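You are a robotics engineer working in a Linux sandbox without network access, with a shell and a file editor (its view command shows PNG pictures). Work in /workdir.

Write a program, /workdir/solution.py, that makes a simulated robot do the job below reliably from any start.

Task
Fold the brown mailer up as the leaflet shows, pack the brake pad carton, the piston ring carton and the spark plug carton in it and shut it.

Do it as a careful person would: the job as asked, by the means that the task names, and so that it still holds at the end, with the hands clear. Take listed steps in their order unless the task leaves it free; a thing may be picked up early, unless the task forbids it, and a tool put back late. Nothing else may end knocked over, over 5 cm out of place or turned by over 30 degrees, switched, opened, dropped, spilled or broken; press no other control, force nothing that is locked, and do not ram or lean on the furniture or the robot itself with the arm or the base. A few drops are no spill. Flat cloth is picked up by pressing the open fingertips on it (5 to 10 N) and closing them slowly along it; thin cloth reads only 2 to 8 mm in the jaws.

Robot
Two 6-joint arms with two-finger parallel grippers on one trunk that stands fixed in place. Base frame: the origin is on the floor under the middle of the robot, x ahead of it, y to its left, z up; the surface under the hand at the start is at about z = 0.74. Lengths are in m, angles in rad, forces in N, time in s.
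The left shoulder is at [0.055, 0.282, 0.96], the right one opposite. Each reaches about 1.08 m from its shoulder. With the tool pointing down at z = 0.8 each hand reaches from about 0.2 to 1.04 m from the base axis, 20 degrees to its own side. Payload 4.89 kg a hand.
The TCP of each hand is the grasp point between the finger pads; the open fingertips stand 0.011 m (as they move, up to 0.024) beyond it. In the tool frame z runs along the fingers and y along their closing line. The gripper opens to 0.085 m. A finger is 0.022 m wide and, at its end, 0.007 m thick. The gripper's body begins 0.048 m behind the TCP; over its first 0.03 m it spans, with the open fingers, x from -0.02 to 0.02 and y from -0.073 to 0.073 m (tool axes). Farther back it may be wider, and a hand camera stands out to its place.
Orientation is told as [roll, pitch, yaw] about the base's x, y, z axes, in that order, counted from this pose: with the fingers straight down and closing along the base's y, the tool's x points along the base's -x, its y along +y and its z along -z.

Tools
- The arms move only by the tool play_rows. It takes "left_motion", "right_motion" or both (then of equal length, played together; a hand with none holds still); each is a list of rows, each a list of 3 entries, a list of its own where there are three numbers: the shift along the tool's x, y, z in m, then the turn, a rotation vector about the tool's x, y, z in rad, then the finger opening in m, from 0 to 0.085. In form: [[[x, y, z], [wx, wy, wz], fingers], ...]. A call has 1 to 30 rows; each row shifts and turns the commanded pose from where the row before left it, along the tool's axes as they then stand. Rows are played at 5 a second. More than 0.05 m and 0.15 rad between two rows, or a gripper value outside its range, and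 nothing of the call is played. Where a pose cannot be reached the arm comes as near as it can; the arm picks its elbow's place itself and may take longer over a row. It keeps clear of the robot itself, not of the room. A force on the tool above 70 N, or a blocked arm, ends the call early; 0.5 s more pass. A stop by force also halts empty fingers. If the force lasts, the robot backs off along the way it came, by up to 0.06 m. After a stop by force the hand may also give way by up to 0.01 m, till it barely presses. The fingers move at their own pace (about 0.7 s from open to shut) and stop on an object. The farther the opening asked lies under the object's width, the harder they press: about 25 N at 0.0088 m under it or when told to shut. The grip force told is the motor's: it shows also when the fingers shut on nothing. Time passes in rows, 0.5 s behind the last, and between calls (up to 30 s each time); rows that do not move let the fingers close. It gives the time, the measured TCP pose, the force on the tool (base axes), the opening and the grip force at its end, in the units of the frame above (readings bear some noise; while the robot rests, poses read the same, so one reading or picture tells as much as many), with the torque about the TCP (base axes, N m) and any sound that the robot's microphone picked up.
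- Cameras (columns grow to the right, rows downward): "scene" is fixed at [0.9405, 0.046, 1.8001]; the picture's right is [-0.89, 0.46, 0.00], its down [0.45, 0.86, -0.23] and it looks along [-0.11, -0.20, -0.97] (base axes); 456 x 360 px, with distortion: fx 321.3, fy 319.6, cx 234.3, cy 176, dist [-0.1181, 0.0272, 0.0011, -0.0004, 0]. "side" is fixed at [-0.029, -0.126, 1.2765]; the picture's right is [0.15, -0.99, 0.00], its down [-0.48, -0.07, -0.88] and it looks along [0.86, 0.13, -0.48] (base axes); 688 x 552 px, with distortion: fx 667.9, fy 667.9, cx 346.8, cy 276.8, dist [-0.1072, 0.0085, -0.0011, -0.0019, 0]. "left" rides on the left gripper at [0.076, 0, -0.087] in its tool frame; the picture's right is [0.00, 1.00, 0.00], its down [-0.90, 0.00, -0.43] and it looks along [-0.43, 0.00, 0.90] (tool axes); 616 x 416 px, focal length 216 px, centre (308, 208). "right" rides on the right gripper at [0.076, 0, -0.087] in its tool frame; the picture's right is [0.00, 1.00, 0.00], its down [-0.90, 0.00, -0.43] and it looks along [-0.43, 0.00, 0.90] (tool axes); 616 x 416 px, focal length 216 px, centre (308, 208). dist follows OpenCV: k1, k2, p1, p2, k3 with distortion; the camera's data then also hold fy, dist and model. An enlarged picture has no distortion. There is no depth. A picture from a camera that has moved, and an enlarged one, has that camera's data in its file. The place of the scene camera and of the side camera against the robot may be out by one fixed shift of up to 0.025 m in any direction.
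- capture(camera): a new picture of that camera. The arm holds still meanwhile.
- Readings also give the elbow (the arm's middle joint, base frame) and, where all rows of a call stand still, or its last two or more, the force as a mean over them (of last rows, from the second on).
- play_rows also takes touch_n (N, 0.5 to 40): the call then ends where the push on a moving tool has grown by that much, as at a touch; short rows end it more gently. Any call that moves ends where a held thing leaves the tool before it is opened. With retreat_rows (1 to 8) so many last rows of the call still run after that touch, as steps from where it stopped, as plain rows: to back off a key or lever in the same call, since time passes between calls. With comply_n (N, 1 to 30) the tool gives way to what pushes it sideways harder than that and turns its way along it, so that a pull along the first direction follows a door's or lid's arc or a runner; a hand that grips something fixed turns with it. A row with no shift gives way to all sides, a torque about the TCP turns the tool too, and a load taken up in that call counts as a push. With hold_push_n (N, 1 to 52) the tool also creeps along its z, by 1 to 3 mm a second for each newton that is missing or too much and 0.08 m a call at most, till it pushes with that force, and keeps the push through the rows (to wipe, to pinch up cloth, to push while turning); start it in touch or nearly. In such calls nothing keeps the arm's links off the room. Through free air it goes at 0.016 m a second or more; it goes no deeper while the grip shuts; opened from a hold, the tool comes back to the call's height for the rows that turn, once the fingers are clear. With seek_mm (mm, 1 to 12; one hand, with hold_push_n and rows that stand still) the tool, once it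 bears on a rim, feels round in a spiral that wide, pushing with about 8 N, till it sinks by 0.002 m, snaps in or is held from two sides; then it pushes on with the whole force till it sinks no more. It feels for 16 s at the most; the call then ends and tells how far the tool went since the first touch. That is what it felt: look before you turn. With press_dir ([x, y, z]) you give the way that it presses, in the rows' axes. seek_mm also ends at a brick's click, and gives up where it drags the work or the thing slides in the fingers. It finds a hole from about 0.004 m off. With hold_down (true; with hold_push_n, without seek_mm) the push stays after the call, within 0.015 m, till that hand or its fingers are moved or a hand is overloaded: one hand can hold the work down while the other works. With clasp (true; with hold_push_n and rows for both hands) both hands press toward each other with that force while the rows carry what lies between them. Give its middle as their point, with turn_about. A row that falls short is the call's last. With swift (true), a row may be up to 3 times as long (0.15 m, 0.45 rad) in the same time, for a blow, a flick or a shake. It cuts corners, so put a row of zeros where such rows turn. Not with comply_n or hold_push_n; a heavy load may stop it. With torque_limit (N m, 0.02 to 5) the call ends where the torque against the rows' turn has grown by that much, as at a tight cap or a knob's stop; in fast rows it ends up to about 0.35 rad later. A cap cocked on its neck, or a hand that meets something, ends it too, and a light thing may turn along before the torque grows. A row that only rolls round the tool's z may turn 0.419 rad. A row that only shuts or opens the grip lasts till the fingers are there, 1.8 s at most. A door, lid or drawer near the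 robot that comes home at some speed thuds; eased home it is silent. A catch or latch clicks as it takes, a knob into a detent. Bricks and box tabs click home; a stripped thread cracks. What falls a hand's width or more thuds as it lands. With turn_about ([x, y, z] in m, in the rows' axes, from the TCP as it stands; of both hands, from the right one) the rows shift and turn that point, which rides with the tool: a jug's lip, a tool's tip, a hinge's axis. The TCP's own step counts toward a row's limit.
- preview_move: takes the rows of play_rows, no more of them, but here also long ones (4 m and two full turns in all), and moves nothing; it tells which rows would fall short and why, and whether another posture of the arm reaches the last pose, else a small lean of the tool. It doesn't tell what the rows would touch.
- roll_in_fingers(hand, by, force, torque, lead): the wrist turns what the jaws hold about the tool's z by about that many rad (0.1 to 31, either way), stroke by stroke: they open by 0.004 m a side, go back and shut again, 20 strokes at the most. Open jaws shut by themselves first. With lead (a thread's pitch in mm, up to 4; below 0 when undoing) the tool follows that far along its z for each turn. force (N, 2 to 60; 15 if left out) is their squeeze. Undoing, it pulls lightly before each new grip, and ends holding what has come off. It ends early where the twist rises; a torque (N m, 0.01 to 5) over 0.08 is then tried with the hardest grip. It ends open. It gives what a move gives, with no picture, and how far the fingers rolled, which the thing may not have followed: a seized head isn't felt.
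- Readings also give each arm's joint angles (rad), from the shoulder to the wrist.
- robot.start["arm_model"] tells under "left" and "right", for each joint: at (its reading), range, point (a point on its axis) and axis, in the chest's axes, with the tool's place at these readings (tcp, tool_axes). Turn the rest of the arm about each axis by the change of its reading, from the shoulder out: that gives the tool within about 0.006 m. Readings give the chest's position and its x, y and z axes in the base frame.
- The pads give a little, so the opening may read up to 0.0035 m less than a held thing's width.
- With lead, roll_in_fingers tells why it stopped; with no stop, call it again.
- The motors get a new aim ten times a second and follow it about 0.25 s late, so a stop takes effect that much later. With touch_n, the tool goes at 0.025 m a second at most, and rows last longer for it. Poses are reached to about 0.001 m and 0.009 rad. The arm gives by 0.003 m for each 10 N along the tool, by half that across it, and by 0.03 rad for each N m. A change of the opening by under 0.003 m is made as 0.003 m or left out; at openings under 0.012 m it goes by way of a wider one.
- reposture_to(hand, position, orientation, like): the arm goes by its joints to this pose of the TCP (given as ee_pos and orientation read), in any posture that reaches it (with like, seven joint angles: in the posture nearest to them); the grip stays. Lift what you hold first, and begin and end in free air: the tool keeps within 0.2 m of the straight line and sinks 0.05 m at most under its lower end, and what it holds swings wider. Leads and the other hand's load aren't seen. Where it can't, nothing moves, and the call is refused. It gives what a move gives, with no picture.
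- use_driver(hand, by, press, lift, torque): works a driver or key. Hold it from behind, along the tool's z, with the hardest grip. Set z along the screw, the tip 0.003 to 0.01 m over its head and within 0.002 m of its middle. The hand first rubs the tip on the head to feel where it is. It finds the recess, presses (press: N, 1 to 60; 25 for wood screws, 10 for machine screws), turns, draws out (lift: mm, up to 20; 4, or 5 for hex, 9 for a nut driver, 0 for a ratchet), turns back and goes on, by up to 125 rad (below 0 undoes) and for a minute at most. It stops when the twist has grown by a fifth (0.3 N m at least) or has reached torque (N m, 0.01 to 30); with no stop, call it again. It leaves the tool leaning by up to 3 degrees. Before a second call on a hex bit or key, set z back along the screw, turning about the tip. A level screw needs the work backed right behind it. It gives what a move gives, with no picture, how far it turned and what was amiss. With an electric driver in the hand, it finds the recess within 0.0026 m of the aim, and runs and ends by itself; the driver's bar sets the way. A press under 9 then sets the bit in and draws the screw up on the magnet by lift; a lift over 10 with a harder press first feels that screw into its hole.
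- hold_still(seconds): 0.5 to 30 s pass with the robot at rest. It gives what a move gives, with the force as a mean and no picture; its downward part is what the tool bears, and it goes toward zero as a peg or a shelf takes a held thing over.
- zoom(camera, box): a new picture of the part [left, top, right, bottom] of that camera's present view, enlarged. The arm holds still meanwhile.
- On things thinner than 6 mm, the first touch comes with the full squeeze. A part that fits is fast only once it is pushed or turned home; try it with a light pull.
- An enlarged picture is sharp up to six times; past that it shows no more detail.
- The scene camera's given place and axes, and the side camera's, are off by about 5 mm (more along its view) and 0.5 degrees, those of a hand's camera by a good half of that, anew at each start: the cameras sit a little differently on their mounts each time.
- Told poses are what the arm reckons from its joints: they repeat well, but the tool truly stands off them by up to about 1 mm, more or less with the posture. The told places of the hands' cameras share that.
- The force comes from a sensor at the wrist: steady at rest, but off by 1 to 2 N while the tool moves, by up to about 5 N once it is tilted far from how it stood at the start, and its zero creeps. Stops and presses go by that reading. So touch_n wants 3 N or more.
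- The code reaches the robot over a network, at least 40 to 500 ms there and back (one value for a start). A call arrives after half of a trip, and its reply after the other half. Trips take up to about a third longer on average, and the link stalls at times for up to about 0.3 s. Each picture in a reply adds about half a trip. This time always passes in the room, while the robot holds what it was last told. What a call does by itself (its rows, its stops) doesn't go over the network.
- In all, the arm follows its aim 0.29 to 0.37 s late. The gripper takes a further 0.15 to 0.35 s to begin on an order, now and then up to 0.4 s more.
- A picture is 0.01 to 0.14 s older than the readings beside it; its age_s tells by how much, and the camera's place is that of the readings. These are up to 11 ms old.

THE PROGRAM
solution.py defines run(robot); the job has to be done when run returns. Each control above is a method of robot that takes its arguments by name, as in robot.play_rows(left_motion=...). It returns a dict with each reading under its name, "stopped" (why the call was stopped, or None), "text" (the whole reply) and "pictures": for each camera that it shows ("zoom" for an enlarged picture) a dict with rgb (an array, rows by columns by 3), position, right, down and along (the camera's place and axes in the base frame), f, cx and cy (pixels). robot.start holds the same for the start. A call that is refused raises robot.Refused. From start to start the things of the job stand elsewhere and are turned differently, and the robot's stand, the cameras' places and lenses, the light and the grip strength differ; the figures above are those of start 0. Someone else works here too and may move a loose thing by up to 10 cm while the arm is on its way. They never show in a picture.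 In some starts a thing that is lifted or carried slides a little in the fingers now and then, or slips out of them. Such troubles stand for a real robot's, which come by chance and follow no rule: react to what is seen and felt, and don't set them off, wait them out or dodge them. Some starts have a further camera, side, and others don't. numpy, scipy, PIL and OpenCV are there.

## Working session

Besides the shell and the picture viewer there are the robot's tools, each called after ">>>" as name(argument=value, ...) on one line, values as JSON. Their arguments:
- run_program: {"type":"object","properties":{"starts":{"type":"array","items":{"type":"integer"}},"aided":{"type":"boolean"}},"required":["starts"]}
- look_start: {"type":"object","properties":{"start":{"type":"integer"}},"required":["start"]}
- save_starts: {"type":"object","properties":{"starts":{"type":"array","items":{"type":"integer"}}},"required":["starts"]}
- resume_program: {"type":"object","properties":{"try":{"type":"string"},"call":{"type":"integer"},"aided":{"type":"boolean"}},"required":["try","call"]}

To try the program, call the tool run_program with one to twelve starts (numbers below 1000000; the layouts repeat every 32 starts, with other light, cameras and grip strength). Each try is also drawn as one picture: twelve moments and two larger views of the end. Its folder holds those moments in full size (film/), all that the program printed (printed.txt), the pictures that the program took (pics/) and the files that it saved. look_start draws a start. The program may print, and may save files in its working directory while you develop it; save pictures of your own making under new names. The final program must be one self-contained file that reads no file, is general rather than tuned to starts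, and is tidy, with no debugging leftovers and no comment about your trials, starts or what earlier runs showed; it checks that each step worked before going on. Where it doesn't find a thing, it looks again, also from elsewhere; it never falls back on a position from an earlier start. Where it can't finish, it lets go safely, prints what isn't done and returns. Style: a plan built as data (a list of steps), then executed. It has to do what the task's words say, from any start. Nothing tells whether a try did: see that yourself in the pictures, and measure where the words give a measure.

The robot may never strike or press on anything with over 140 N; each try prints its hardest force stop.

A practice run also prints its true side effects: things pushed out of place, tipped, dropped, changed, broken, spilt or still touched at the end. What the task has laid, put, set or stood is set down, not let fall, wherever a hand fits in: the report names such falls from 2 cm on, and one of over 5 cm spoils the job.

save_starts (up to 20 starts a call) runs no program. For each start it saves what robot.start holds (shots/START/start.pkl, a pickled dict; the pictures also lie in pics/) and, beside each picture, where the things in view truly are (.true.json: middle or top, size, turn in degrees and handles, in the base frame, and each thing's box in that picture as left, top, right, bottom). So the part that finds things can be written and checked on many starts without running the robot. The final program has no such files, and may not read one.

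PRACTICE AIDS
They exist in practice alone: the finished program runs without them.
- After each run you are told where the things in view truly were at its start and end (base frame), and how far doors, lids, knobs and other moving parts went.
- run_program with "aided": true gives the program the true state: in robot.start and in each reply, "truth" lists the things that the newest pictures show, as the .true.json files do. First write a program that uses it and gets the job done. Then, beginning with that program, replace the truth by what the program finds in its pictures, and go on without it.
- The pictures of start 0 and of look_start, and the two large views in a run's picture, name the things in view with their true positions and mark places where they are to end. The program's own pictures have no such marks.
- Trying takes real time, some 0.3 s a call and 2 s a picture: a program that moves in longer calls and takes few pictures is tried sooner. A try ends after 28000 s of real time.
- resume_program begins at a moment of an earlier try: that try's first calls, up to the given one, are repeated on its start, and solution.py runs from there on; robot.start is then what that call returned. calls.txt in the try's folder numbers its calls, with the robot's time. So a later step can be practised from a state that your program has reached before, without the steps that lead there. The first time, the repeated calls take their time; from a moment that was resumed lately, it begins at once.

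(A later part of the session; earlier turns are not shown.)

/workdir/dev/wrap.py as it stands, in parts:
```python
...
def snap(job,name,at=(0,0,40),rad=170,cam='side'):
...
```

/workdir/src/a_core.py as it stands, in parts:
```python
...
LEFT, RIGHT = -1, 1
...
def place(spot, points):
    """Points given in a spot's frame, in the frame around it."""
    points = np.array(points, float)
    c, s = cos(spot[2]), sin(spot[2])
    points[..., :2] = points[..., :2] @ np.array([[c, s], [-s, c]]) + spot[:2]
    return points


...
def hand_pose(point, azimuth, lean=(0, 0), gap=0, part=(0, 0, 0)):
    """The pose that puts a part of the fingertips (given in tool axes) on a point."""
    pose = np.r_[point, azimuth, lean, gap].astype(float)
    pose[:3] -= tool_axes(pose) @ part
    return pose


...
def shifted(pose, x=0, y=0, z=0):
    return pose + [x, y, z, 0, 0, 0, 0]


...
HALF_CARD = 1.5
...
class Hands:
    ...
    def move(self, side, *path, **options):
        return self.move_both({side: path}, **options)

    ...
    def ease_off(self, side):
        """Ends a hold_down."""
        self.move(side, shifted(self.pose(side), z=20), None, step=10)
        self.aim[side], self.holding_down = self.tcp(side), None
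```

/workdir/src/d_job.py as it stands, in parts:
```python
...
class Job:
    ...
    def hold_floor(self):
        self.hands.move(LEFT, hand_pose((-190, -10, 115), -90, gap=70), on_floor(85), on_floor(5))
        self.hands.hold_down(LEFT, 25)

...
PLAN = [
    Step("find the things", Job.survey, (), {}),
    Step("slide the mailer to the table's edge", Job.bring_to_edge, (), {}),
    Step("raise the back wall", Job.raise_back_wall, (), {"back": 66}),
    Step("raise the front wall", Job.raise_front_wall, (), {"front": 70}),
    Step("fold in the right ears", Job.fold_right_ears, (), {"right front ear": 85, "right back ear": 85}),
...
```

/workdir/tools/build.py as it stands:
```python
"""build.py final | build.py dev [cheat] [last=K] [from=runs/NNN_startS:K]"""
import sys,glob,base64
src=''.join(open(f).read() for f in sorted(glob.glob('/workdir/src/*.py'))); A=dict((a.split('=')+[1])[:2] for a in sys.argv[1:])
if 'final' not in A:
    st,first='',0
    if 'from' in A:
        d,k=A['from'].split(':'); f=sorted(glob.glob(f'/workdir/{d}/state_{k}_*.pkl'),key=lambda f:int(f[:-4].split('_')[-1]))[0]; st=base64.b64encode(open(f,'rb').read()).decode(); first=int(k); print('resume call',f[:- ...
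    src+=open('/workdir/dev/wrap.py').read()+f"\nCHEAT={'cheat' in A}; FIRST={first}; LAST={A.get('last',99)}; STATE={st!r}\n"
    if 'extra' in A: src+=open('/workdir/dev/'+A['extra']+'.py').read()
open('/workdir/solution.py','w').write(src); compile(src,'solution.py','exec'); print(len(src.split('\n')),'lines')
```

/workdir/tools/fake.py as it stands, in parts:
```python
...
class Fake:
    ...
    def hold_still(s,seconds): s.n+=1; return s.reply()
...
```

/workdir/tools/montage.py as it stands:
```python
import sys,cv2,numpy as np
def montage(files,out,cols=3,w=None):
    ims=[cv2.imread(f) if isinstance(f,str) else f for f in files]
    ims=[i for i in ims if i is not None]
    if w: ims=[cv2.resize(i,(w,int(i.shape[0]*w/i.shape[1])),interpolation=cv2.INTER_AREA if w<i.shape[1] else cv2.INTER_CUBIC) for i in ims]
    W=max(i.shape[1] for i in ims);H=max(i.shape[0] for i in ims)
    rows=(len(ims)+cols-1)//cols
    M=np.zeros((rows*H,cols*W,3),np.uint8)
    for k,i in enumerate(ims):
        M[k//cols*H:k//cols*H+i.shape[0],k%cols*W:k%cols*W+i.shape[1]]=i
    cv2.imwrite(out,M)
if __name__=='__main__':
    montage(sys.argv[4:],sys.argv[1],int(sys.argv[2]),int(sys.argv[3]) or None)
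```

```bash
cd /workdir && cat src/b_vision.py && sed -n 296,312p src/d_job.py && cat tools/last.sh
```

```text
# --------------------------------------------------------------------------- seeing

# Ranges of log(red / green) and log(blue / green), counted from the table's green.
COLOURS = {
    "card": ((0.28, 0.70), (-0.38, 0.08)),
    "red": ((0.70, 3.00), (-0.15, 0.60)),
    "blue": ((-2.00, 0.12), (0.45, 3.00)),
    "yellow": ((0.25, 0.70), (-3.00, -0.50)),
    "grey": ((0.14, 0.38), (0.10, 0.36)),
}
CELL = 4
MOUNT_PLAY = np.array([3, 3, 3, 0.006, 0.006, 0.006])

Match = namedtuple("Match", "spot folds support")


class View:
    """A picture, with its camera's place in the table frame."""

    def __init__(self, picture, hands, mount):
        self.picture, self.hands, self.mount = picture, hands, mount
        self.axes = np.array([picture[name] for name in ("right", "down", "along")]).T
        level = np.log(cv2.GaussianBlur(np.asarray(picture["rgb"], np.float32), (0, 0), 0.7) + 2)
        tint = level[..., ::2] - level[..., 1:2]
        green = (tint < -0.09).all(axis=2)
        if green.sum() < 200:
            green[:] = True
        self.tint = tint - np.median(tint[green], axis=0)
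        self.light = level[..., 1] - np.median(level[green][:, 1])
        self.table = np.clip((0.3 - np.linalg.norm(self.tint, axis=2)) / 0.17, 0, 1)

    def colour(self, name):
        low, high = np.array(COLOURS[name]).T
        return ((self.tint > low) & (self.tint < high)).all(axis=2).astype(np.float32)

    def ahead(self, points):
        """Table-frame points in the camera's frame."""
        points = place(self.hands.table, points) + (0, 0, self.hands.table_height)
        points = (points - np.array(self.picture["position"]) * 1000) @ self.axes
        return points + self.mount[:3] + np.cross(self.mount[3:], points)

    def project(self, points):
        lens, points = self.picture, self.ahead(points)
        rays = points[..., :2] / np.maximum(points[..., 2:], 10)
        if lens.get("dist") is not None:
            spread = np.minimum((rays ** 2).sum(axis=-1, keepdims=True), 1.5)
            rays *= 1 + lens["dist"][0] * spread + lens["dist"][1] * spread ** 2
        return rays * (lens["f"], lens.get("fy", lens["f"])) + (lens["cx"] - 0.5, lens["cy"] - 0.5)

    def silhouette(self, slabs):
        mask = np.zeros(self.table.shape, np.uint8)
        for piece in slabs:
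            corners = np.round(self.project(piece.reshape(-1, 3)) * 8).astype(np.int32)
            cv2.fillConvexPoly(mask, cv2.convexHull(corners), 1, shift=3)
        return mask


def sample(image, pixels):
    return cv2.remap(image.astype(np.float32), pixels.astype(np.float32), None, cv2.INTER_LINEAR)


def grid(xs, ys, z=0):
    return np.dstack(np.meshgrid(xs, ys, [z])).astype(float)


def outline_points(view, slabs):
    """Points on a shape's outline in a view, as weights of its corners, with outward normals."""
    corners = np.concatenate([piece.reshape(-1, 3) for piece in slabs])
    rows, first = [], 0
    for piece in slabs:
        count = piece.shape[1]
        middle = view.project(piece).mean(axis=(0, 1))
        for a in range(count):
            b = (a + 1) % count
            cuts = int(np.linalg.norm(piece[0, a] - piece[0, b]) / 4)
            rows += [(first + a, first + b, count, (k + 0.5) / cuts, *middle) for k in range(cuts)]
        first += 2 * count
    rows = np.array(rows)
    (a, b, other), share, index = rows[:, :3].T.astype(int), rows[:, 3], np.arange(len(rows))
    weights = np.zeros((2, len(rows), len(corners)))
    for face in (0, 1):
        weights[face, index, a + face * other] = 1 - share
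        weights[face, index, b + face * other] = share
    pixels = view.project(weights @ corners)
    along = view.project(weights[0] @ corners + (corners[b] - corners[a]) / 100) - pixels[0]
    normals = along[:, ::-1] * (1, -1) / (np.linalg.norm(along, axis=1, keepdims=True) + 1e-9)
    normals *= np.sign(((pixels.mean(axis=0) - rows[:, 4:]) * normals).sum(axis=1, keepdims=True))
    outer = (pixels * normals).sum(axis=2).argmax(axis=0)
    beside = pixels[outer, index, None] + normals[:, None] * np.array([[2.0], [4.0]])
    free = (sample(1 - view.silhouette(slabs), beside) > 0.9).all(axis=1)
    return weights[outer, index][free], normals[free]


def find_edges(view, thing, ground, slabs, reach):
    """Where the thing's colour meets that of its ground, within `reach` pixels of a shape's outline."""
    weights, normals = outline_points(view, slabs)
    pixels = view.project(weights @ np.concatenate([piece.reshape(-1, 3) for piece in slabs]))
    if not len(pixels):
        return weights, normals, pixels
    offsets = np.arange(-reach - 4, reach + 4.1, 0.5)
    lines = pixels[:, None] + normals[:, None] * offsets[:, None]
    ground = sample(ground, lines)
    inside = uniform_filter1d(sample(thing, lines), 7, axis=1)[:, 4:-12]
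    outside = uniform_filter1d(ground, 7, axis=1)[:, 12:-4]
    offsets, index = offsets[8:-8], np.arange(len(pixels))
    best = (inside * outside - 0.2 * np.abs(offsets) / reach).argmax(axis=1)
    balance = uniform_filter1d(ground, 11, axis=1)[:, 8:-8][index, best]
    edges = pixels + normals * (offsets[best] + 5.5 * (0.5 - balance))[:, None]
    clear = (inside * outside)[index, best] > 0.45
    return weights[clear], normals[clear], edges[clear]


def match(views, colour, shape, spot, folds=None, loose=(), reaches=(12, 6, 3, 3), calibrate=False):
    """Fits a shape's spot, its loose creases and, if asked, the cameras' mounts to the views."""
    folds = folds or {}
    images = [(view.colour(colour), view.table + (colour != "card") * view.colour("card")) for view in views]
    mounts = list({id(view.mount): view.mount for view in views}.values()) if calibrate else []
    expected = np.r_[spot, [folds.get(name, 0) for name in loose], np.zeros(6 * len(mounts)), 0]
    play = np.r_[100, 100, 100, np.full(len(loose), 4), np.tile(MOUNT_PLAY / 3, len(mounts)), 0.1]

    def model(scaled):
        values = expected + scaled * play
        for mount, correction in zip(mounts, values[3 + len(loose):-1].reshape(-1, 6)):
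            mount[:] = correction
        bent = {**folds, **dict(zip(loose, values[3:]))}
        return [place(values[:3], piece) for piece in shape(bent)], values, bent

    def misses(scaled, edges):
        slabs, values, _ = model(scaled)
        corners = np.concatenate([piece.reshape(-1, 3) for piece in slabs])
        return np.concatenate([((view.project(weights @ corners) - pixels) * normals).sum(axis=1) + values[-1]
                               for view, (weights, normals, pixels) in zip(views, edges)])

    def costs(scaled, edges, scale):
        miss = misses(scaled, edges)
        return np.r_[np.sign(miss) * scale * np.sqrt(np.log1p((miss / scale) ** 2)), scaled]

    scaled = np.zeros(len(play))
    for reach in reaches:
        slabs = model(scaled)[0]
        edges = [find_edges(view, *pair, slabs, reach) for view, pair in zip(views, images)]
        scaled = least_squares(costs, scaled, args=(edges, reach / 3), method="lm", ftol=1e-3).x
    support = int((np.abs(misses(scaled, edges)) < 1).sum())
    _, values, bent = model(scaled)
    return Match(np.r_[values[:2], wrap(values[2])], bent, support)


def find_table(view):
    """The table's front left corner, as a spot: a green top of its size, with no green around it."""
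    cell, count = 10, 181
    axis = np.arange(1 - count, count) * cell
    cells = grid(axis, axis)
    green = sample(view.table, view.project(cells))
    ahead = (np.linalg.norm(cells, axis=2) < 1100) & (cells[..., 1] > TABLE[1] / 2)
    options = []
    for yaw in np.arange(-180, 0, 1.5):
        aligned = sample(green, place((0, 0, yaw), cells)[..., :2] / cell + count - 1)
        top, wider = (cv2.boxFilter(aligned, -1, (TABLE // cell + rim).tolist(), normalize=False) for rim in (1, 11))
        score = (top - 4 * (wider - top)) * ahead
        middle = cells[np.unravel_index(score.argmax(), score.shape)]
        options.append((score.max(), compose((0, 0, yaw), middle - np.r_[TABLE / 2, 0])))
    score, spot = max(options, key=lambda option: option[0])
    if score * cell ** 2 < 0.1 * TABLE.prod():
        raise Trouble("the table is not in sight")
    return spot


def edge_points(views, cells):
    """Where each column of cells first comes onto the table."""
    points = []
    for view in views:
        pixels = view.project(cells)
        green, bright = sample(view.table, pixels), sample(view.light > -0.9, pixels)
        for column, first in enumerate(np.argmax(green > 0.5, axis=0)):
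            if 5 < first < len(cells) - 10 and bright[first - 5, column] \
                    and green[first + 3:first + 9, column].min() > 0.7:
                points.append(cells[first - 1:first + 1, column, :2].mean(axis=0))
    if len(points) < 15:
        raise Trouble("the table's edge is not in sight")
    return np.float32(points)


def find_corner(views):
    """The table's front left corner more exactly, from views taken over the table."""
    across = np.arange(-60, 60)
    front = edge_points(views, grid(np.arange(60, TABLE[0] - 200, 8), across))
    end = edge_points(views, grid(across, np.arange(60, TABLE[1] - 60, 8)).swapaxes(0, 1))
    dx, dy, x, y = cv2.fitLine(front, cv2.DIST_L1, 0, 0.01, 0.001).ravel()
    edge = np.array([x, y, np.degrees(np.arctan(dy / dx))], float)
    return compose(edge, (np.median(place(inverse(edge), end)[:, 0]), 0, 0))


def find_patches(views, images, z=0, extent=TABLE):
    """Patches over the table that the images mark and no view shows as bare, largest first."""
    cells = grid(np.arange(0, extent[0], CELL), np.arange(5, extent[1], CELL), z)
    pixels = [view.project(cells) for view in views]
    marked = sum(sample(image, at) > 0.5 for image, at in zip(images, pixels))
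    bare = sum(sample(view.table, at) > 0.8 for view, at in zip(views, pixels))
    mask = cv2.morphologyEx(((marked > 0) & (bare == 0)).astype(np.uint8), cv2.MORPH_CLOSE, np.ones((3, 3)))
    count, labels = cv2.connectedComponents(cv2.morphologyEx(mask, cv2.MORPH_OPEN, np.ones((3, 3))))
    return sorted((cells[labels == label][:, :2] for label in range(1, count)), key=len, reverse=True)


def find_blank(views):
    """The spot of the flat mailer, wherever it lies."""
    patches = find_patches(views, [view.colour("card") for view in views])
    if not patches or len(patches[0]) * CELL ** 2 < 30000:
        raise Trouble("the mailer is not in sight")
    seen = patches[0][::len(patches[0]) // 300]
    guesses = [compose(np.r_[seen.mean(axis=0), yaw], np.r_[-BLANK.mean(axis=0), 0]) for yaw in range(0, 360, 12)]
    for spot, _ in product(guesses, range(12)):
        laid = place(spot, BLANK)
        spot[:2] += 3 * (seen - laid[cdist(seen, laid).argmin(axis=1)]).mean(axis=0)
    guesses.sort(key=lambda spot: cdist(seen, place(spot, BLANK)).min(axis=1).mean())
    return max((match(views, "card", mailer_shape, spot) for spot in guesses[:5]), key=lambda fit: fit.support).spot


def find_carton(views, carton):
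    """The spot of a carton on the table, or None."""
    best = Match(None, {}, 15)
    for points in find_patches(views, [view.colour(carton.colour) for view in views], carton.height / 2):
        if 0.3 < len(points) * CELL ** 2 / (carton.length * carton.width) < 4:
            middle, _, yaw = cv2.minAreaRect(points.astype(np.float32))
            fits = [match(views, carton.colour, lambda _: carton_shape(carton), np.r_[middle, yaw + turn],
                          reaches=(16, 8, 4, 4)) for turn in (0, 45, 90, 135)]
            best = max([best, *fits], key=lambda fit: fit.support)
    return best.spot


def find_leaflet(views):
    """The left end, right end and front of the leaflet's stand."""
    paper = [view.colour("grey") * (view.light > 0.15) for view in views]
    patches = find_patches(views, paper, extent=TABLE - 30)
    if not patches or len(patches[0]) * CELL ** 2 < 8000:
        return TABLE[[0, 0, 1]]
    low, high = np.percentile(patches[0], [0.5, 99.5], axis=0)
    return np.array([low[0], high[0], low[1]])


def disagreement(views, fit):
    """The area in mm² where the views show card beside a fitted mailer, or table in its place."""
    cells = place(fit.spot, grid(np.arange(-280, 280, 2), np.arange(-160, 340, 2)))
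    on_table = (cells[..., 0] > 10) & (cells[..., 1] > 10)
    slabs = [place(fit.spot, piece) for piece in mailer_shape(fit.folds)]
    areas = []
    for view in views:
        pixels = view.project(cells)
        covered = sample(view.silhouette(slabs), pixels) > 0.5
        _, labels = cv2.connectedComponents(((sample(view.colour("card"), pixels) > 0.5) & on_table).astype(np.uint8))
        card = (labels > 0) & np.isin(labels, labels[covered])
        wrong = np.where(covered, (sample(view.table, pixels) > 0.5) & on_table, card).astype(np.uint8)
        areas.append(4 * int(cv2.morphologyEx(wrong, cv2.MORPH_OPEN, np.ones((5, 5))).sum()))
    return max(areas)


        hands.move(LEFT, at_side(LEFT, 240, 60))
        self.leave_front_wall()

    def lock_left_wall(self):
        """Pressing on the right ears holds the front and back walls upright meanwhile."""
        hands = self.hands
        hands.move_both({LEFT: [at_side(LEFT, 240, 110, 30), at_side(LEFT, 235, 55), under_side_wall(LEFT, 22)],
                         RIGHT: [on_ears(170, 115, 85), on_ears(99, 85, 85), on_ears(99, 62, 85)]})
        hands.move(RIGHT, on_ears(99, 55, 85), on_ears(98, 51, 70), on_ears(97, 48, 58), on_ears(96, 45.5, 46),
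                   on_ears(94, 42, 28), None, step=12)
        hands.move(RIGHT, on_ears(94, 37, 28), None)
        hands.move(LEFT, *(under_side_wall(LEFT, angle) for angle in range(28, 89, 12)), None, step=20)
        locked = self.roll_over(LEFT, halfway=(on_ears(94, 43, 28), None))
        hands.move(RIGHT, on_ears(94, 70, 28), step=10)
        if not locked:
            raise Trouble("the left wall's tabs did not click home")

#!/bin/bash
# usage: last.sh cols width names...
cd /workdir; d=$(ls -d runs/* | tail -1); cat $d/log.txt | cut -c1-260
c=$1; w=$2; shift; shift; f=""
if [ $# -eq 0 ]; then f=$(ls -tr $d/*.png | grep -v film.png); else for n in "$@"; do f="$f $(ls $d/$n.png)"; done; fi
[ -n "$c" ] && python3 tools/montage.py tmp/m.png $c $w $f; date
```

```bash
cd /workdir && cat runs/044_start0/log.txt | tail -n 75; echo; tail -n 32 runs/044_start4/log.txt
```

```text
#55 raise_back_wall R 1,-11,17.4 F2,6,9 g85.2 ERR1,1,3 | F=4 B=10 Lid=5 LW=11 @2,-2,-1z8 tilt6
#56 hold_down R 1,-11,11.9 F1,6,20 g85.5 ERR1,1,-3 | F=1 B=15 Lid=8 LW=24 @2,-2,-1
#57 raise_back_wall L -76,77,95.8 F-1,4,1 g0.0 | B=82 LW=11
#58 raise_back_wall L -60,7,58.1 F-3,7,6 g0.0 ERR-0,1,2 | B=137 Lid=2 LBE=-5
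#59 raise_back_wall L -186,120,108.3 F-1,3,0 g0.0 | B=66 LBE=-1
#60 ease_off R 0,-12,24.0 F1,4,1 g85.2 ERR-0,-1,-8 | 
#61 stand_by L -215,59,130.1 F-1,1,-1 g0.0 R 215,60,129.0 F0,-1,-1 g0.0 | 
  see#63 err 0.3,-0.5,0.1 -> 1068
== 2 raise the back wall #50-63 t110 B=66 LW=11 @-0,1,-0
#64 hold_floor L -41,4,5.5 F-0,0,-0 g69.9 | 
#65 hold_down L -41,4,2.4 F-4,-0,24 g74.7 ERR1,-1,-4 | 
#66 raise_front_wall R 55,-108,-16.7 F1,-0,0 g0.0 | 
#67 raise_front_wall R 55,-98,23.2 F1,2,-3 g0.0 | F=44
#68 raise_front_wall R 55,-35,24.9 F2,-1,9 g0.0 ERR0,-2,4 | F=136 LFE=-2 RFE=-2
#69 raise_front_wall R 55,-120,79.8 F0,4,1 g0.0 | F=70
#70 raise_front_wall R 215,-50,129.3 F-0,-1,-1 g0.0 | 
#71 ease_off L -42,4,9.1 F-1,0,-1 g69.9 ERR-1,0,-12 |  >> stopped in row 3 (left hand): the held thing left the tool; the commanded pose is now the measured one
#72 ease_off L -41,4,20.8 F-1,0,-1 g69.9 | 
#73 stand_by L -215,60,129.9 F-1,0,-0 g0.0 R 215,60,128.7 F-0,-1,-0 g0.0 | 
  see#75 err 0.2,-0.4,-0.5 -> 604
== 3 raise the front wall #63-75 t132 F=70 B=66 LW=11 @-0,0,0
#76 hold_floor L -42,5,5.5 F-0,0,-0 g70.5 | 
#77 hold_down L -41,5,2.5 F-3,-0,25 g75.1 ERR1,-0,-4 | 
#78 sweep_ears R 135,94,11.3 F-2,-2,-1 g0.0 | 
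#79 sweep_ears R 57,52,29.8 F1,2,0 g0.0 | B=60 RBE=160
#80 sweep_ears R 135,-94,13.7 F1,1,-0 g0.0 | 
#81 sweep_ears R 57,-51,29.1 F0,1,1 g0.0 | F=60 RFE=166 RBE=82
#82 sweep_ears R 100,-28,91.9 F-0,0,-0 g0.0 | RFE=86
#83 ease_off L -42,5,9.0 F-0,-0,-0 g69.9 ERR-1,0,-12 |  >> stopped in row 3 (left hand): the held thing left the tool; the commanded pose is now the measured one
#84 ease_off L -41,5,20.9 F0,0,-1 g69.9 | 
#85 stand_by L -215,60,129.8 F-0,0,-0 g0.0 R 215,60,129.0 F-1,-0,0 g0.0 | 
  see#87 err 0.5,-0.3,-0.5 -> 0
== 4 fold in the right ears #75-87 t158 F=60 B=60 RFE=85 RBE=82 LW=11 @-1,0,0
#88 take_front_wall R 55,-69,12.2 F1,3,2 g50.1 | 
#89 pinch R 56,-63,14.3 F1,1,-0 g2.9 | F=71 @-1,-1,-1 tilt1
#90 sweep_ears L -135,95,7.9 F-1,1,0 g0.0 | 
#91 sweep_ears L -57,55,31.4 F-1,0,0 g0.0 | LBE=161
#92 sweep_ears L -135,-93,16.0 F-1,1,0 g0.0 | LBE=83
#93 sweep_ears L -56,-50,29.6 F-1,1,0 g0.0 | LFE=172
#94 sweep_ears L -99,-26,92.2 F-1,1,-0 g0.0 | LFE=89
#95 leave_front_wall R 56,-64,13.3 F1,1,1 g40.0 | @-1,-1,0
#96 leave_front_wall R 56,-89,83.4 F0,2,1 g40.0 | 
#97 stand_by L -215,60,130.1 F-1,0,-0 g0.0 R 215,60,128.9 F-1,-0,-1 g0.0 | 
  see#99 err 0.0,-0.1,-0.6 -> 0 LFE=84(89)
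== 5 fold in the left ears #87-99 t185 F=70 B=58 LFE=89 RFE=85 LBE=83 RBE=82 LW=11 @-0,0,1
#100 take_front_wall R 56,-67,13.6 F0,2,1 g50.1 | 
#101 pinch R 56,-64,14.4 F0,1,0 g2.9 | 
#102 get_under_side L -239,-0,10.8 F-1,2,0 g0.0 R 59,-64,20.1 F-0,2,1 g3.2 | RO=8 @1,-1,1z15 tilt8
#103 get_under_side L -194,-1,10.1 F-2,2,0 g0.0 | 
#104 get_under_side L -184,-0,45.8 F-2,2,-1 g0.0 R 56,-63,14.7 F2,1,3 g3.2 | F=72 LO=28 LT=7 LI=6 RO=1 @-0,0,1 tilt1
#105 crease_left_wall L -103,-1,97.9 F-2,2,-0 g0.0 R 57,-61,14.8 F1,1,4 g2.9 | F=85 LBE=86 LO=84 @1,-1,1
#106 crease_left_wall L -190,-1,30.6 F-1,2,0 g0.0 R 56,-64,14.4 F0,0,3 g2.9 | F=72 LBE=83 LO=40 LT=1 LI=1
#107 crease_left_wall L -240,-0,60.4 F-1,2,-0 g0.0 | 
#108 leave_front_wall R 56,-63,13.8 F1,1,0 g40.0 | 
#109 leave_front_wall R 56,-89,83.2 F1,2,1 g40.0 | 
#110 stand_by L -215,60,130.0 F-1,1,-0 g0.0 R 216,60,128.7 F-0,0,-1 g0.0 | 
  see#112 err 0.4,1.0,-0.5 -> 0 LFE=83(89)
== 6 raise the left wall #99-112 t211 F=70 B=58 LFE=89 RFE=85 LBE=83 RBE=82 LO=40 LW=11 @-0,-1,1
#113 lock_left_wall L -190,0,30.3 F-1,1,-0 g0.0 R 100,-0,60.6 F-0,-0,0 g84.8 | 
#114 lock_left_wall R 95,0,42.3 F0,-0,4 g29.3 | F=90 RFE=89 RBE=86
#115 lock_left_wall R 96,0,40.4 F0,-1,10 g30.4 ERR1,-0,3 | 
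#116 lock_left_wall L -110,-0,97.4 F-2,2,0 g0.0 | LBE=89 LO=83 LT=4 LI=4
#117 roll_over L -87,-0,65.6 F-3,2,0 g58.8 | LO=90 LT=41 LI=12
#118 roll_over R 95,-0,42.9 F1,1,4 g28.9 | 
#119 roll_over L -81,0,20.5 F-1,1,-0 g31.2 ERR2,0,6 | LT=99 LI=47 @3,-0,1 >> stopped in row 9 (right hand): the held thing left the tool; the commanded pose is now the measured one
#120 roll_over L -85,-0,14.9 F0,1,1 g30.0 | LI=53 @0,-0,1 >> stopped in row 2 (left hand): the held thing left the tool; the commanded pose is now the measured one
#121 roll_over L -84,-0,14.7 F0,1,2 g30.0 | 
#122 roll_over L -95,0,18.3 F-2,0,1 g19.6 | RFE=84 RBE=81 LT=84 LI=81 @-4,-0,1 tilt1
#123 roll_over L -95,0,17.3 F1,0,1 g30.8 | LO=88 LI=73 @-4,-0,1
#124 roll_over L -92,0,60.6 F-3,0,0 g14.4 | RFE=90 RBE=86 LT=87 LI=77 RO=8 @-4,-0,1z14 tilt7
#125 roll_over L -91,0,46.6 F-2,0,1 g14.4 | RO=3 @0,-0,1z7 tilt3
#126 roll_over L -91,0,69.9 F-0,-0,-2 g12.3 | LT=75 LI=95 RO=10 @-5,-1,1z18 tilt10
#127 lock_left_wall R 95,-0,71.8 F0,-0,-0 g27.9 | RFE=85 RBE=82 RO=7
!! Trouble the left wall's tabs did not click home 
== 7 roll the left wall over and lock it #112-127 t242 F=92 B=58 LFE=89 RFE=85 LBE=89 RBE=82 LO=89 LT=75 LI=95 RO=7 LW=10 @-4,-0,-0z19 tilt9

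  see#84 err 1.6,-0.1,-0.2 -> 0 RFE=68(86) LFE=84(90)
== 5 fold in the left ears #72-84 t191 F=71 B=58 LFE=90 RFE=86 LBE=85 RBE=83 LW=10 @-2,0,0
#85 take_front_wall R 55,-68,16.0 F2,-2,1 g50.4 | 
#86 pinch R 56,-64,16.2 F1,-3,2 g2.8 | 
#87 get_under_side L -240,-0,10.7 F-1,1,3 g0.0 R 58,-64,22.1 F1,-2,2 g2.8 | RO=7 @1,-1,0z15 tilt8
#88 get_under_side L -193,0,10.9 F-1,1,3 g0.0 | 
#89 get_under_side L -183,-0,45.7 F-1,1,1 g0.0 R 56,-64,16.8 F2,-2,1 g2.8 | LO=29 LT=7 LI=6 RO=1 @-1,-1,0 tilt1
#90 crease_left_wall L -102,0,98.1 F-2,0,3 g0.0 R 56,-61,17.1 F2,-1,0 g2.8 | F=85 LBE=87 LO=86
#91 crease_left_wall L -189,0,30.5 F-1,1,3 g0.0 R 55,-64,16.4 F-0,-2,2 g2.8 | F=72 LBE=84 LO=41 LT=1 LI=1
#92 crease_left_wall L -240,-0,60.5 F-1,1,2 g0.0 | 
#93 leave_front_wall R 55,-64,16.1 F2,-2,1 g40.0 | @-1,-1,0
#94 leave_front_wall R 55,-88,86.1 F2,-2,0 g40.0 | 
#95 stand_by L -214,60,130.4 F-0,0,1 g0.0 R 215,60,130.5 F0,-1,1 g0.0 | 
  see#97 err 1.2,-0.2,0.0 -> 0 RFE=60(86) LFE=84(90) LBE=81(84)
== 6 raise the left wall #84-97 t222 F=71 B=58 LFE=90 RFE=86 LBE=84 RBE=83 LO=41 LW=10 @-1,0,-0
#98 lock_left_wall L -190,0,30.8 F-2,0,3 g0.0 R 99,-0,63.2 F1,-1,-0 g85.1 | 
#99 lock_left_wall R 95,1,48.7 F-0,0,5 g28.0 ERR1,1,7 | F=92 RFE=93 @-2,7,1 >> stopped in row 6 (right hand): the held thing left the tool; the commanded pose is now the measured one
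#100 lock_left_wall R 95,0,43.2 F1,0,10 g29.1 | 
#101 lock_left_wall R 95,-1,37.9 F1,-0,7 g30.5 | 
#102 lock_left_wall L -109,0,97.4 F-1,1,2 g0.0 | LBE=86 LO=83 LT=4 @-2,7,1 tilt1
#103 roll_over L -87,1,64.8 F-2,0,4 g55.7 | RFE=104 LBE=95 LO=90 LT=30 LI=12 @14,4,-1
#104 roll_over R 94,0,41.7 F0,1,2 g28.3 | RFE=100 LT=28 LI=10 @17,3,-2
#105 roll_over L -86,0,25.3 F-5,0,14 g49.3 ERR-0,0,9 | RFE=76 LBE=91 RBE=74 LT=13 LI=96 @-3,1,-2
#106 roll_over L -94,1,31.0 F0,-0,4 g35.6 | RFE=79 LBE=87 LO=85 LT=26 LI=77 @-0,-1,-2
#107 roll_over L -94,1,31.9 F-0,-0,5 g34.7 ERR1,0,4 | LT=29 LI=72 >> stopped in row 3 (left hand): the held thing left the tool; the commanded pose is now the measured one
#108 roll_over L -94,0,30.5 F2,-0,8 g35.3 ERR1,0,2 | 
#109 roll_over L -90,-0,62.0 F-0,0,8 g0.0 | LO=66 LI=74
#110 roll_over L -86,-0,60.9 F2,-1,30 g0.0 ERR4,-0,15 | LBE=93 LO=70 LI=77
#111 roll_over L -91,-0,68.3 F-1,0,0 g0.0 | LBE=85 LO=67 LI=66
#112 lock_left_wall R 94,0,68.4 F1,-1,0 g28.0 | 
!! Trouble the left wall's tabs did not click home 
== 7 roll the left wall over and lock it #97-112 t257 F=92 B=58 LFE=90 RFE=79 LBE=85 RBE=74 LO=68 LT=28 LI=64 LW=10 @1,-1,-3
```

```bash
cd /workdir && cat runs/045_start4/log.txt | cut -c1-200; echo; cat runs/046_start4/log.txt | cut -c1-200; echo; grep -n "raise_back\|hold_down\|^==" runs/044_start4/log.txt | head -20 | cut -c1-200; ls runs/044_start4/state*
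```

```text
#49 hold_floor L -41,5,5.0 F-0,-0,1 g70.0 | B=67 LW=10
#50 hold_down L -41,5,2.6 F-3,-1,26 g73.1/10N ERR1,-0,-3 | 
#51 x1 R 54,-109,-15.5 F2,-9,1 g0.0 | F=2
#52 x1 R 54,-99,22.9 F1,-5,-3 g0.0 | F=43
#53 x1 R 55,-36,26.5 F4,-6,5 g0.0 ERR-0,-1,4 | F=133
#54 ease_off L -42,4,9.2 F-1,-0,0 g69.7 ERR-1,-0,-12 | F=87 @-1,27,9 >> LEFT-TOOL row 3 (left h
#55 ease_off L -41,4,21.6 F-1,-0,0 g69.7 | F=74 @-1,33,11
#56 x1 L -215,60,129.4 F-1,-1,1 g0.0 | B=65
#57 x1 R 55,-34,27.0 F2,-3,0 g0.0 ERR0,-1,4 | F=72 @-1,37,12
#58 x1 R 54,-31,24.2 F2,-2,1 g0.0 ERR-1,-1,4 | @-2,39,12
#59 x1 R 55,-29,19.1 F1,-2,1 g0.0 ERR-1,-1,3 | @-2,42,13
#60 x1 R 55,-27,14.7 F1,-1,0 g0.0 ERR-0,-1,3 | @-3,45,14
#61 x1 R 55,-26,11.9 F0,-2,4 g0.0 ERR0,-1,5 | @-2,47,14
#62 x1 R 56,-26,11.4 F1,-6,16 g0.0 ERR1,-2,10 | 
  pic a 
#65 x1 R 54,-121,82.7 F2,-4,1 g0.0 ERR-1,-1,3 | F=69
  pic b 
#67 x1 | 
#68 stand_by L -215,60,129.8 F-0,-0,1 g0.0 R 214,59,134.4 F-0,-0,0 g0.0 ERR-1,-1,4 | 
  see#70 err 0.1,-1.0,0.2 -> 0
== 3 raise the front wall #48-70 t149 F=69 B=63 LW=10 @-0,1,-0

#49 hold_floor L -45,15,4.7 F-0,-0,1 g70.0 | B=67 LW=10
#50 hold_down L -43,15,2.3 F-3,1,25 g73.1/11N ERR2,0,-4 | 
#51 x1 R 67,-109,-15.5 F2,-8,1 g0.0 | F=2
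#52 x1 R 67,-100,25.4 F1,-5,-3 g0.0 | F=44
#53 x1 R 67,-36,27.8 F2,-8,3 g0.0 ERR-1,-1,2 | F=135
#54 x1 R 67,-33,25.7 F-1,-10,9 g0.0 ERR-1,-1,3 | F=140 LFE=-11 RFE=-11
#55 x1 R 67,-31,24.0 F-1,-10,11 g0.0 ERR-1,-2,5 | F=145 LFE=-22 RFE=-22
#56 x1 R 67,-29,22.3 F-1,-10,13 g0.0 ERR-1,-1,7 | F=150 LFE=-38 RFE=-38
#57 x1 R 67,-26,17.3 F-3,-6,13 g0.0 ERR-1,-0,6 | F=158 LFE=-68 RFE=-65
  pic a 
#60 x1 R 67,-121,82.5 F2,-4,2 g0.0 | F=90 LFE=-35 RFE=-33
  pic b 
#62 ease_off L -45,15,11.9 F0,-0,0 g80.1 ERR-2,-0,-13 |  >> LEFT-TOOL row 3 (left h
#63 ease_off L -43,15,21.6 F-1,-1,0 g70.3 R 68,-120,81.9 F2,-4,1 g0.0 | 
#64 x1 | 
#65 stand_by L -216,60,129.6 F-0,-0,2 g0.0 R 215,60,129.8 F1,-1,0 g0.0 | 
  see#67 err 1.5,-0.5,-0.5 -> 0 F=67(90)
== 3 raise the front wall #48-67 t144 F=90 B=66 LFE=-35 RFE=-33 LW=10 @-2,1,0

4:== 0 find the things #0-7 t14 @-0,-0,-0
31:== 1 slide the mailer to the table's edge #7-35 t67 @-0,0,1
32:#36 raise_back_wall L -150,175,38.1 F-1,1,3 g0.0 R 0,-95,12.2 F1,-3,1 g85.1 | 
33:#37 raise_back_wall R 0,-96,-3.8 F1,-4,4 g85.1 | F=-3 @-1,-8,1z32 tilt23
34:#38 raise_back_wall L -114,174,38.3 F-2,1,2 g0.0 | 
35:#39 raise_back_wall R -0,-96,5.8 F1,-3,0 g85.1 | @-1,-5,1z22 tilt14
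36:#40 raise_back_wall R 0,-12,17.1 F2,-3,10 g85.1 ERR0,0,3 | F=2 B=10 Lid=5 LW=11 @1,-4,-0z8 tilt6
37:#41 hold_down R 0,-12,11.9 F2,-2,20 g85.1 ERR0,0,-3 | B=15 Lid=8 LW=23 @1,-4,-0
38:#42 raise_back_wall L -76,78,95.8 F-3,3,3 g0.0 | B=81 LW=10
39:#43 raise_back_wall L -60,7,58.1 F1,5,8 g0.0 | B=137 Lid=3 LBE=-4
40:#44 raise_back_wall L -187,120,109.4 F-1,0,2 g0.0 | B=67 LBE=-1
44:== 2 raise the back wall #35-48 t101 B=67 LW=10 @-0,0,0
46:#50 hold_down L -41,4,2.7 F-5,-1,25 g73.6 ERR1,-1,-3 | 
56:== 3 raise the front wall #48-60 t129 F=70 B=66 LW=10 @-1,0,-0
58:#62 hold_down L -41,5,2.8 F-3,-1,25 g72.8 ERR1,0,-3 | 
68:== 4 fold in the right ears #60-72 t160 F=59 B=61 RFE=86 RBE=83 LW=10 @-1,0,-0
80:== 5 fold in the left ears #72-84 t191 F=71 B=58 LFE=90 RFE=86 LBE=85 RBE=83 LW=10 @-2,0,0
93:== 6 raise the left wall #84-97 t222 F=71 B=58 LFE=90 RFE=86 LBE=84 RBE=83 LO=41 LW=10 @-1,0,-0
110:== 7 roll the left wall over and lock it #97-112 t257 F=92 B=58 LFE=90 RFE=79 LBE=85 RBE=74 LO=68 LT=28 LI=64 LW=10 @1,-1,-3
runs/044_start4/state_0_0.pkl
runs/044_start4/state_1_7.pkl
runs/044_start4/state_2_35.pkl
runs/044_start4/state_3_48.pkl
runs/044_start4/state_4_60.pkl
runs/044_start4/state_5_72.pkl
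runs/044_start4/state_6_84.pkl
runs/044_start4/state_7_97.pkl
```

```bash
cd /workdir && cat > dev/x2.py <<'EOF'
def on_floor(z): return hand_pose((-45, 15, z), -90, gap=70)
def x1(self):
    hands = self.hands
    self.hold_floor()
    def P(a,lean=45,lx=0):
        y, z = place((59, HALF_CARD, a), (45, -HALF_CARD))
        return hand_pose((68, -y, z), -90, (lx, -lean), part=(-11, 0, 0))
    below=shifted(P(0),y=3,z=-8)
    hands.move(RIGHT, shifted(below, 60, -35, 60), shifted(below, y=-30), None, below)
    hands.move(RIGHT, *map(P, (0, 15, 30, 45)), None, step=8)
    hands.move(RIGHT, *map(P, (60, 75, 90, 105, 120)),P(130,40,5),P(140,33,10), None, None, step=12)
    for a,l in((147,27),(154,20),(160,14),(167,10),(174,8),(181,8)):
        hands.move(RIGHT,P(a,l,14),None,step=10)
        if self.robot.T['front wall']['now']>160: break
    hands.move(RIGHT,P(150,20,14),P(135,33,10),*map(P,(120,100,80,60)),shifted(P(60), 0, -30, 70),step=20)
    front = partial(behind_ear, RIGHT, "front", 88)
    hands.move(RIGHT, shifted(front(-55, 16), z=65), front(-55, 16))
    snap(self,'a')
    for top in (150,172,180):
        hands.move(RIGHT, *map(front, (*range(-45 if top==150 else 75,136,15),top)), None)
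        hands.move(RIGHT, *map(front, (135, 115, 90, 70, 55)),None)
    snap(self,'b')
    hands.move(RIGHT, shifted(front(55), z=65))
    hands.ease_off(LEFT)
    self.robot.hold_still(seconds=20)
PLAN[3]=PLAN[3]._replace(action=x1,folds={'front':86,'right front ear':80,'left front ear':-35})
EOF
python3 tools/build.py dev cheat from=runs/044_start4:3 last=3 extra=x2
```

```text
resume call 48
1425 lines
```

>>> resume_program(try="044_start4", call=48, aided=true)

```text
start 4: the program ran to its end; ended at 182 s after 29 calls; force stops 0; side effects: none; picture: runs/047_start4/film.png
truly, at the start (base frame, m): brown mailer middle [0.633, -0.188, 0.741], turned -47.0 degrees; brake pad carton middle [0.471, 0.099, 0.751], turned 166.0 degrees; brown mailer inside top [0.636, -0.185, 0.743], turned -47.0 degrees; piston ring carton middle [0.753, 0.129, 0.749], turned 156.0 degrees; spark plug carton middle [0.861, -0.26, 0.752], turned -55.0 degrees; brown mailer left back ear middle [0.611, -0.043, 0.741], turned to 0.0 degrees (shut 90.0, open 0.0); brown mailer left inner wall middle [0.507, -0.054, 0.741], turned to 0.0 degrees (shut 90.0, open 0.0); brown mailer left lid wing middle [0.684, 0.007, 0.741], turned to 0.0 degrees (shut 90.0, open 0.0); brown mailer front wall middle [0.571, -0.247, 0.741], turned to 0.0 degrees (shut 90.0, open 0.0); brown mailer left wall top middle [0.527, -0.076, 0.741], turned to 0.0 degrees (shut 90.0, open 0.0); brown mailer left outer wall middle [0.547, -0.097, 0.741], turned to -0.0 degrees (shut 90.0, open 0.0); brown mailer right front ear middle [0.655, -0.334, 0.741], turned to -0.0 degrees (shut 90.0, open 0.0); brown mailer left front ear middle [0.489, -0.158, 0.741], turned to -0.0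 degrees (shut 90.0, open 0.0); brown mailer right outer wall middle [0.719, -0.279, 0.741], turned to -0.0 degrees (shut 90.0, open 0.0); brown mailer right wall top middle [0.74, -0.301, 0.741], turned to 0.0 degrees (shut 90.0, open 0.0); brown mailer lid middle [0.756, -0.072, 0.741], turned to -0.0 degrees (shut 90.0, open 0.0)
truly, at the end (base frame, m): brown mailer middle [0.605, -0.217, 0.741], turned -45.0 degrees; brake pad carton middle [0.471, 0.099, 0.751], turned 166.0 degrees; brown mailer inside top [0.608, -0.214, 0.743], turned -45.0 degrees; piston ring carton middle [0.753, 0.129, 0.749], turned 156.0 degrees; spark plug carton middle [0.892, -0.32, 0.752], turned -135.0 degrees; brown mailer left lid wing middle [0.599, -0.071, 0.846], turned to 9.8 degrees (shut 90.0, open 0.0); brown mailer right lid wing middle [0.753, -0.217, 0.844], turned to 0.0 degrees (shut 90.0, open 0.0); brown mailer left back ear middle [0.567, -0.082, 0.764], turned to -0.8 degrees (shut 90.0, open 0.0); brown mailer right inner wall middle [0.736, -0.346, 0.742], turned to -0.0 degrees (shut 90.0, open 0.0); brown mailer right back ear middle [0.74, -0.252, 0.764], turned to -0.8 degrees (shut 90.0, open 0.0); brown mailer left inner wall middle [0.473, -0.087, 0.742], turned to -0.0 degrees (shut 90.0, open 0.0); brown mailer right wall top middle [0.715, -0.325, 0.742], turned to 1.1 degrees (shut 90.0, open 0.0); brown mailer left wall top middle [0.494, -0.108, 0.742], turned to -0.0 degrees (shut 90.0, open 0.0); brown mailer right outer wall middle [0.694, -0.304, 0.742], turned to 0.1 degrees (shut 90.0, open 0.0); brown mailer left outer wall middle [0.516, -0.129, 0.742], turned to 0.5 degrees (shut 90.0, open 0.0); brown mailer right front ear middle [0.642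, -0.311, 0.773], turned to 95.0 degrees (shut 90.0, open 0.0)
truly, parts that move: brown mailer left back ear turns from 90 (shut) to 0 (open) degrees: 0 at the start, -0.9 to 0 on the way, -0.8 at the end; brown mailer left inner wall turns from 90 (shut) to 0 (open) degrees: 0 at the start, 0 to 0 on the way, -0 at the end; brown mailer left lid wing turns from 90 (shut) to 0 (open) degrees: 0 at the start, 0 to 9.9 on the way, 9.8 at the end; brown mailer front wall turns from 90 (shut) to 0 (open) degrees: 0 at the start, 0 to 160 on the way, 74.4 at the end; brown mailer left wall top turns from 90 (shut) to 0 (open) degrees: 0 at the start, 0 to 0 on the way, -0 at the end; brown mailer left outer wall turns from 90 (shut) to 0 (open) degrees: -0 at the start, -0 to 0.5 on the way, 0.5 at the end; brown mailer right front ear turns from 90 (shut) to 0 (open) degrees: -0 at the start, -65.8 to 172 on the way, 95 at the end; brown mailer left front ear turns from 90 (shut) to 0 (open) degrees: -0 at the start, -75.1 to 0.1 on the way, -38.5 at the end
```

```bash
cd /workdir && tools/last.sh 2 500
```

```text
#49 hold_floor L -45,15,4.8 F-0,-0,1 g70.0 | B=67 LW=10
#50 hold_down L -43,15,2.4 F-3,-1,26 g73.1/11N ERR2,-0,-4 | 
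#51 x1 R 67,-109,-16.0 F2,-6,0 g0.0 | 
#52 x1 R 67,-100,25.2 F3,-6,-3 g0.0 | F=44
#53 x1 R 67,-36,27.9 F2,-7,4 g0.0 ERR-1,-1,2 | F=135
#54 x1 R 67,-33,25.8 F-1,-10,8 g0.0 ERR-1,-1,3 | F=140 LFE=-10 RFE=-10
#55 x1 R 66,-31,23.8 F-1,-10,11 g0.0 ERR-1,-2,5 | F=145 LFE=-22 RFE=-22
#56 x1 R 67,-30,22.4 F-1,-9,13 g0.0 ERR-1,-2,7 | F=149 LFE=-36 RFE=-36
#57 x1 R 67,-26,17.0 F-2,-6,12 g0.0 ERR-1,-0,6 | F=158 LFE=-67 RFE=-65
#58 x1 R 67,-26,16.2 F-4,-11,23 g0.0 ERR-1,-1,10 | LFE=-73
#59 x1 R 67,-26,15.6 F-7,-13,37 g0.0 ERR-1,-1,15 | F=160
#60 x1 R 68,-120,102.6 F2,-4,1 g0.0 | F=93 LFE=-38 RFE=-35
#61 x1 R 94,-108,23.7 F0,-0,1 g0.0 | 
  pic a 
#64 x1 R 66,-29,27.4 F0,-0,1 g0.0 | F=82 RFE=157 @0,4,2
#65 x1 R 128,-34,26.5 F0,-0,1 g0.0 | RFE=82
#66 x1 R 56,-41,26.8 F0,0,1 g0.0 | F=77 RFE=172
#67 x1 R 128,-34,27.2 F-0,-1,1 g0.0 | RFE=90
#68 x1 R 55,-47,27.2 F3,3,2 g0.0 | F=70 RFE=172
#69 x1 R 128,-34,27.6 F-0,-0,1 g0.0 | F=74 RFE=95
  pic b 
#71 x1 R 127,-34,92.7 F-0,-1,1 g0.0 | 
#72 ease_off L -45,15,9.0 F-1,0,0 g69.7 ERR-2,-0,-12 |  >> LEFT-TOOL row 3 (left h
#73 ease_off L -44,14,21.4 F-1,0,1 g69.7 R 128,-34,91.9 F-0,-1,0 g0.0 | 
#74 x1 | 
#75 stand_by L -215,60,129.5 F0,-0,1 g0.0 R 214,59,130.1 F-0,-1,1 g0.0 | 
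  see#77 err 0.4,0.1,0.5 -> 0 RFE=87(95)
== 3 raise the front wall #48-77 t180 F=74 B=66 LFE=-38 RFE=95 LW=10 @-0,-0,-0
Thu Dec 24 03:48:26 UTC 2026
```

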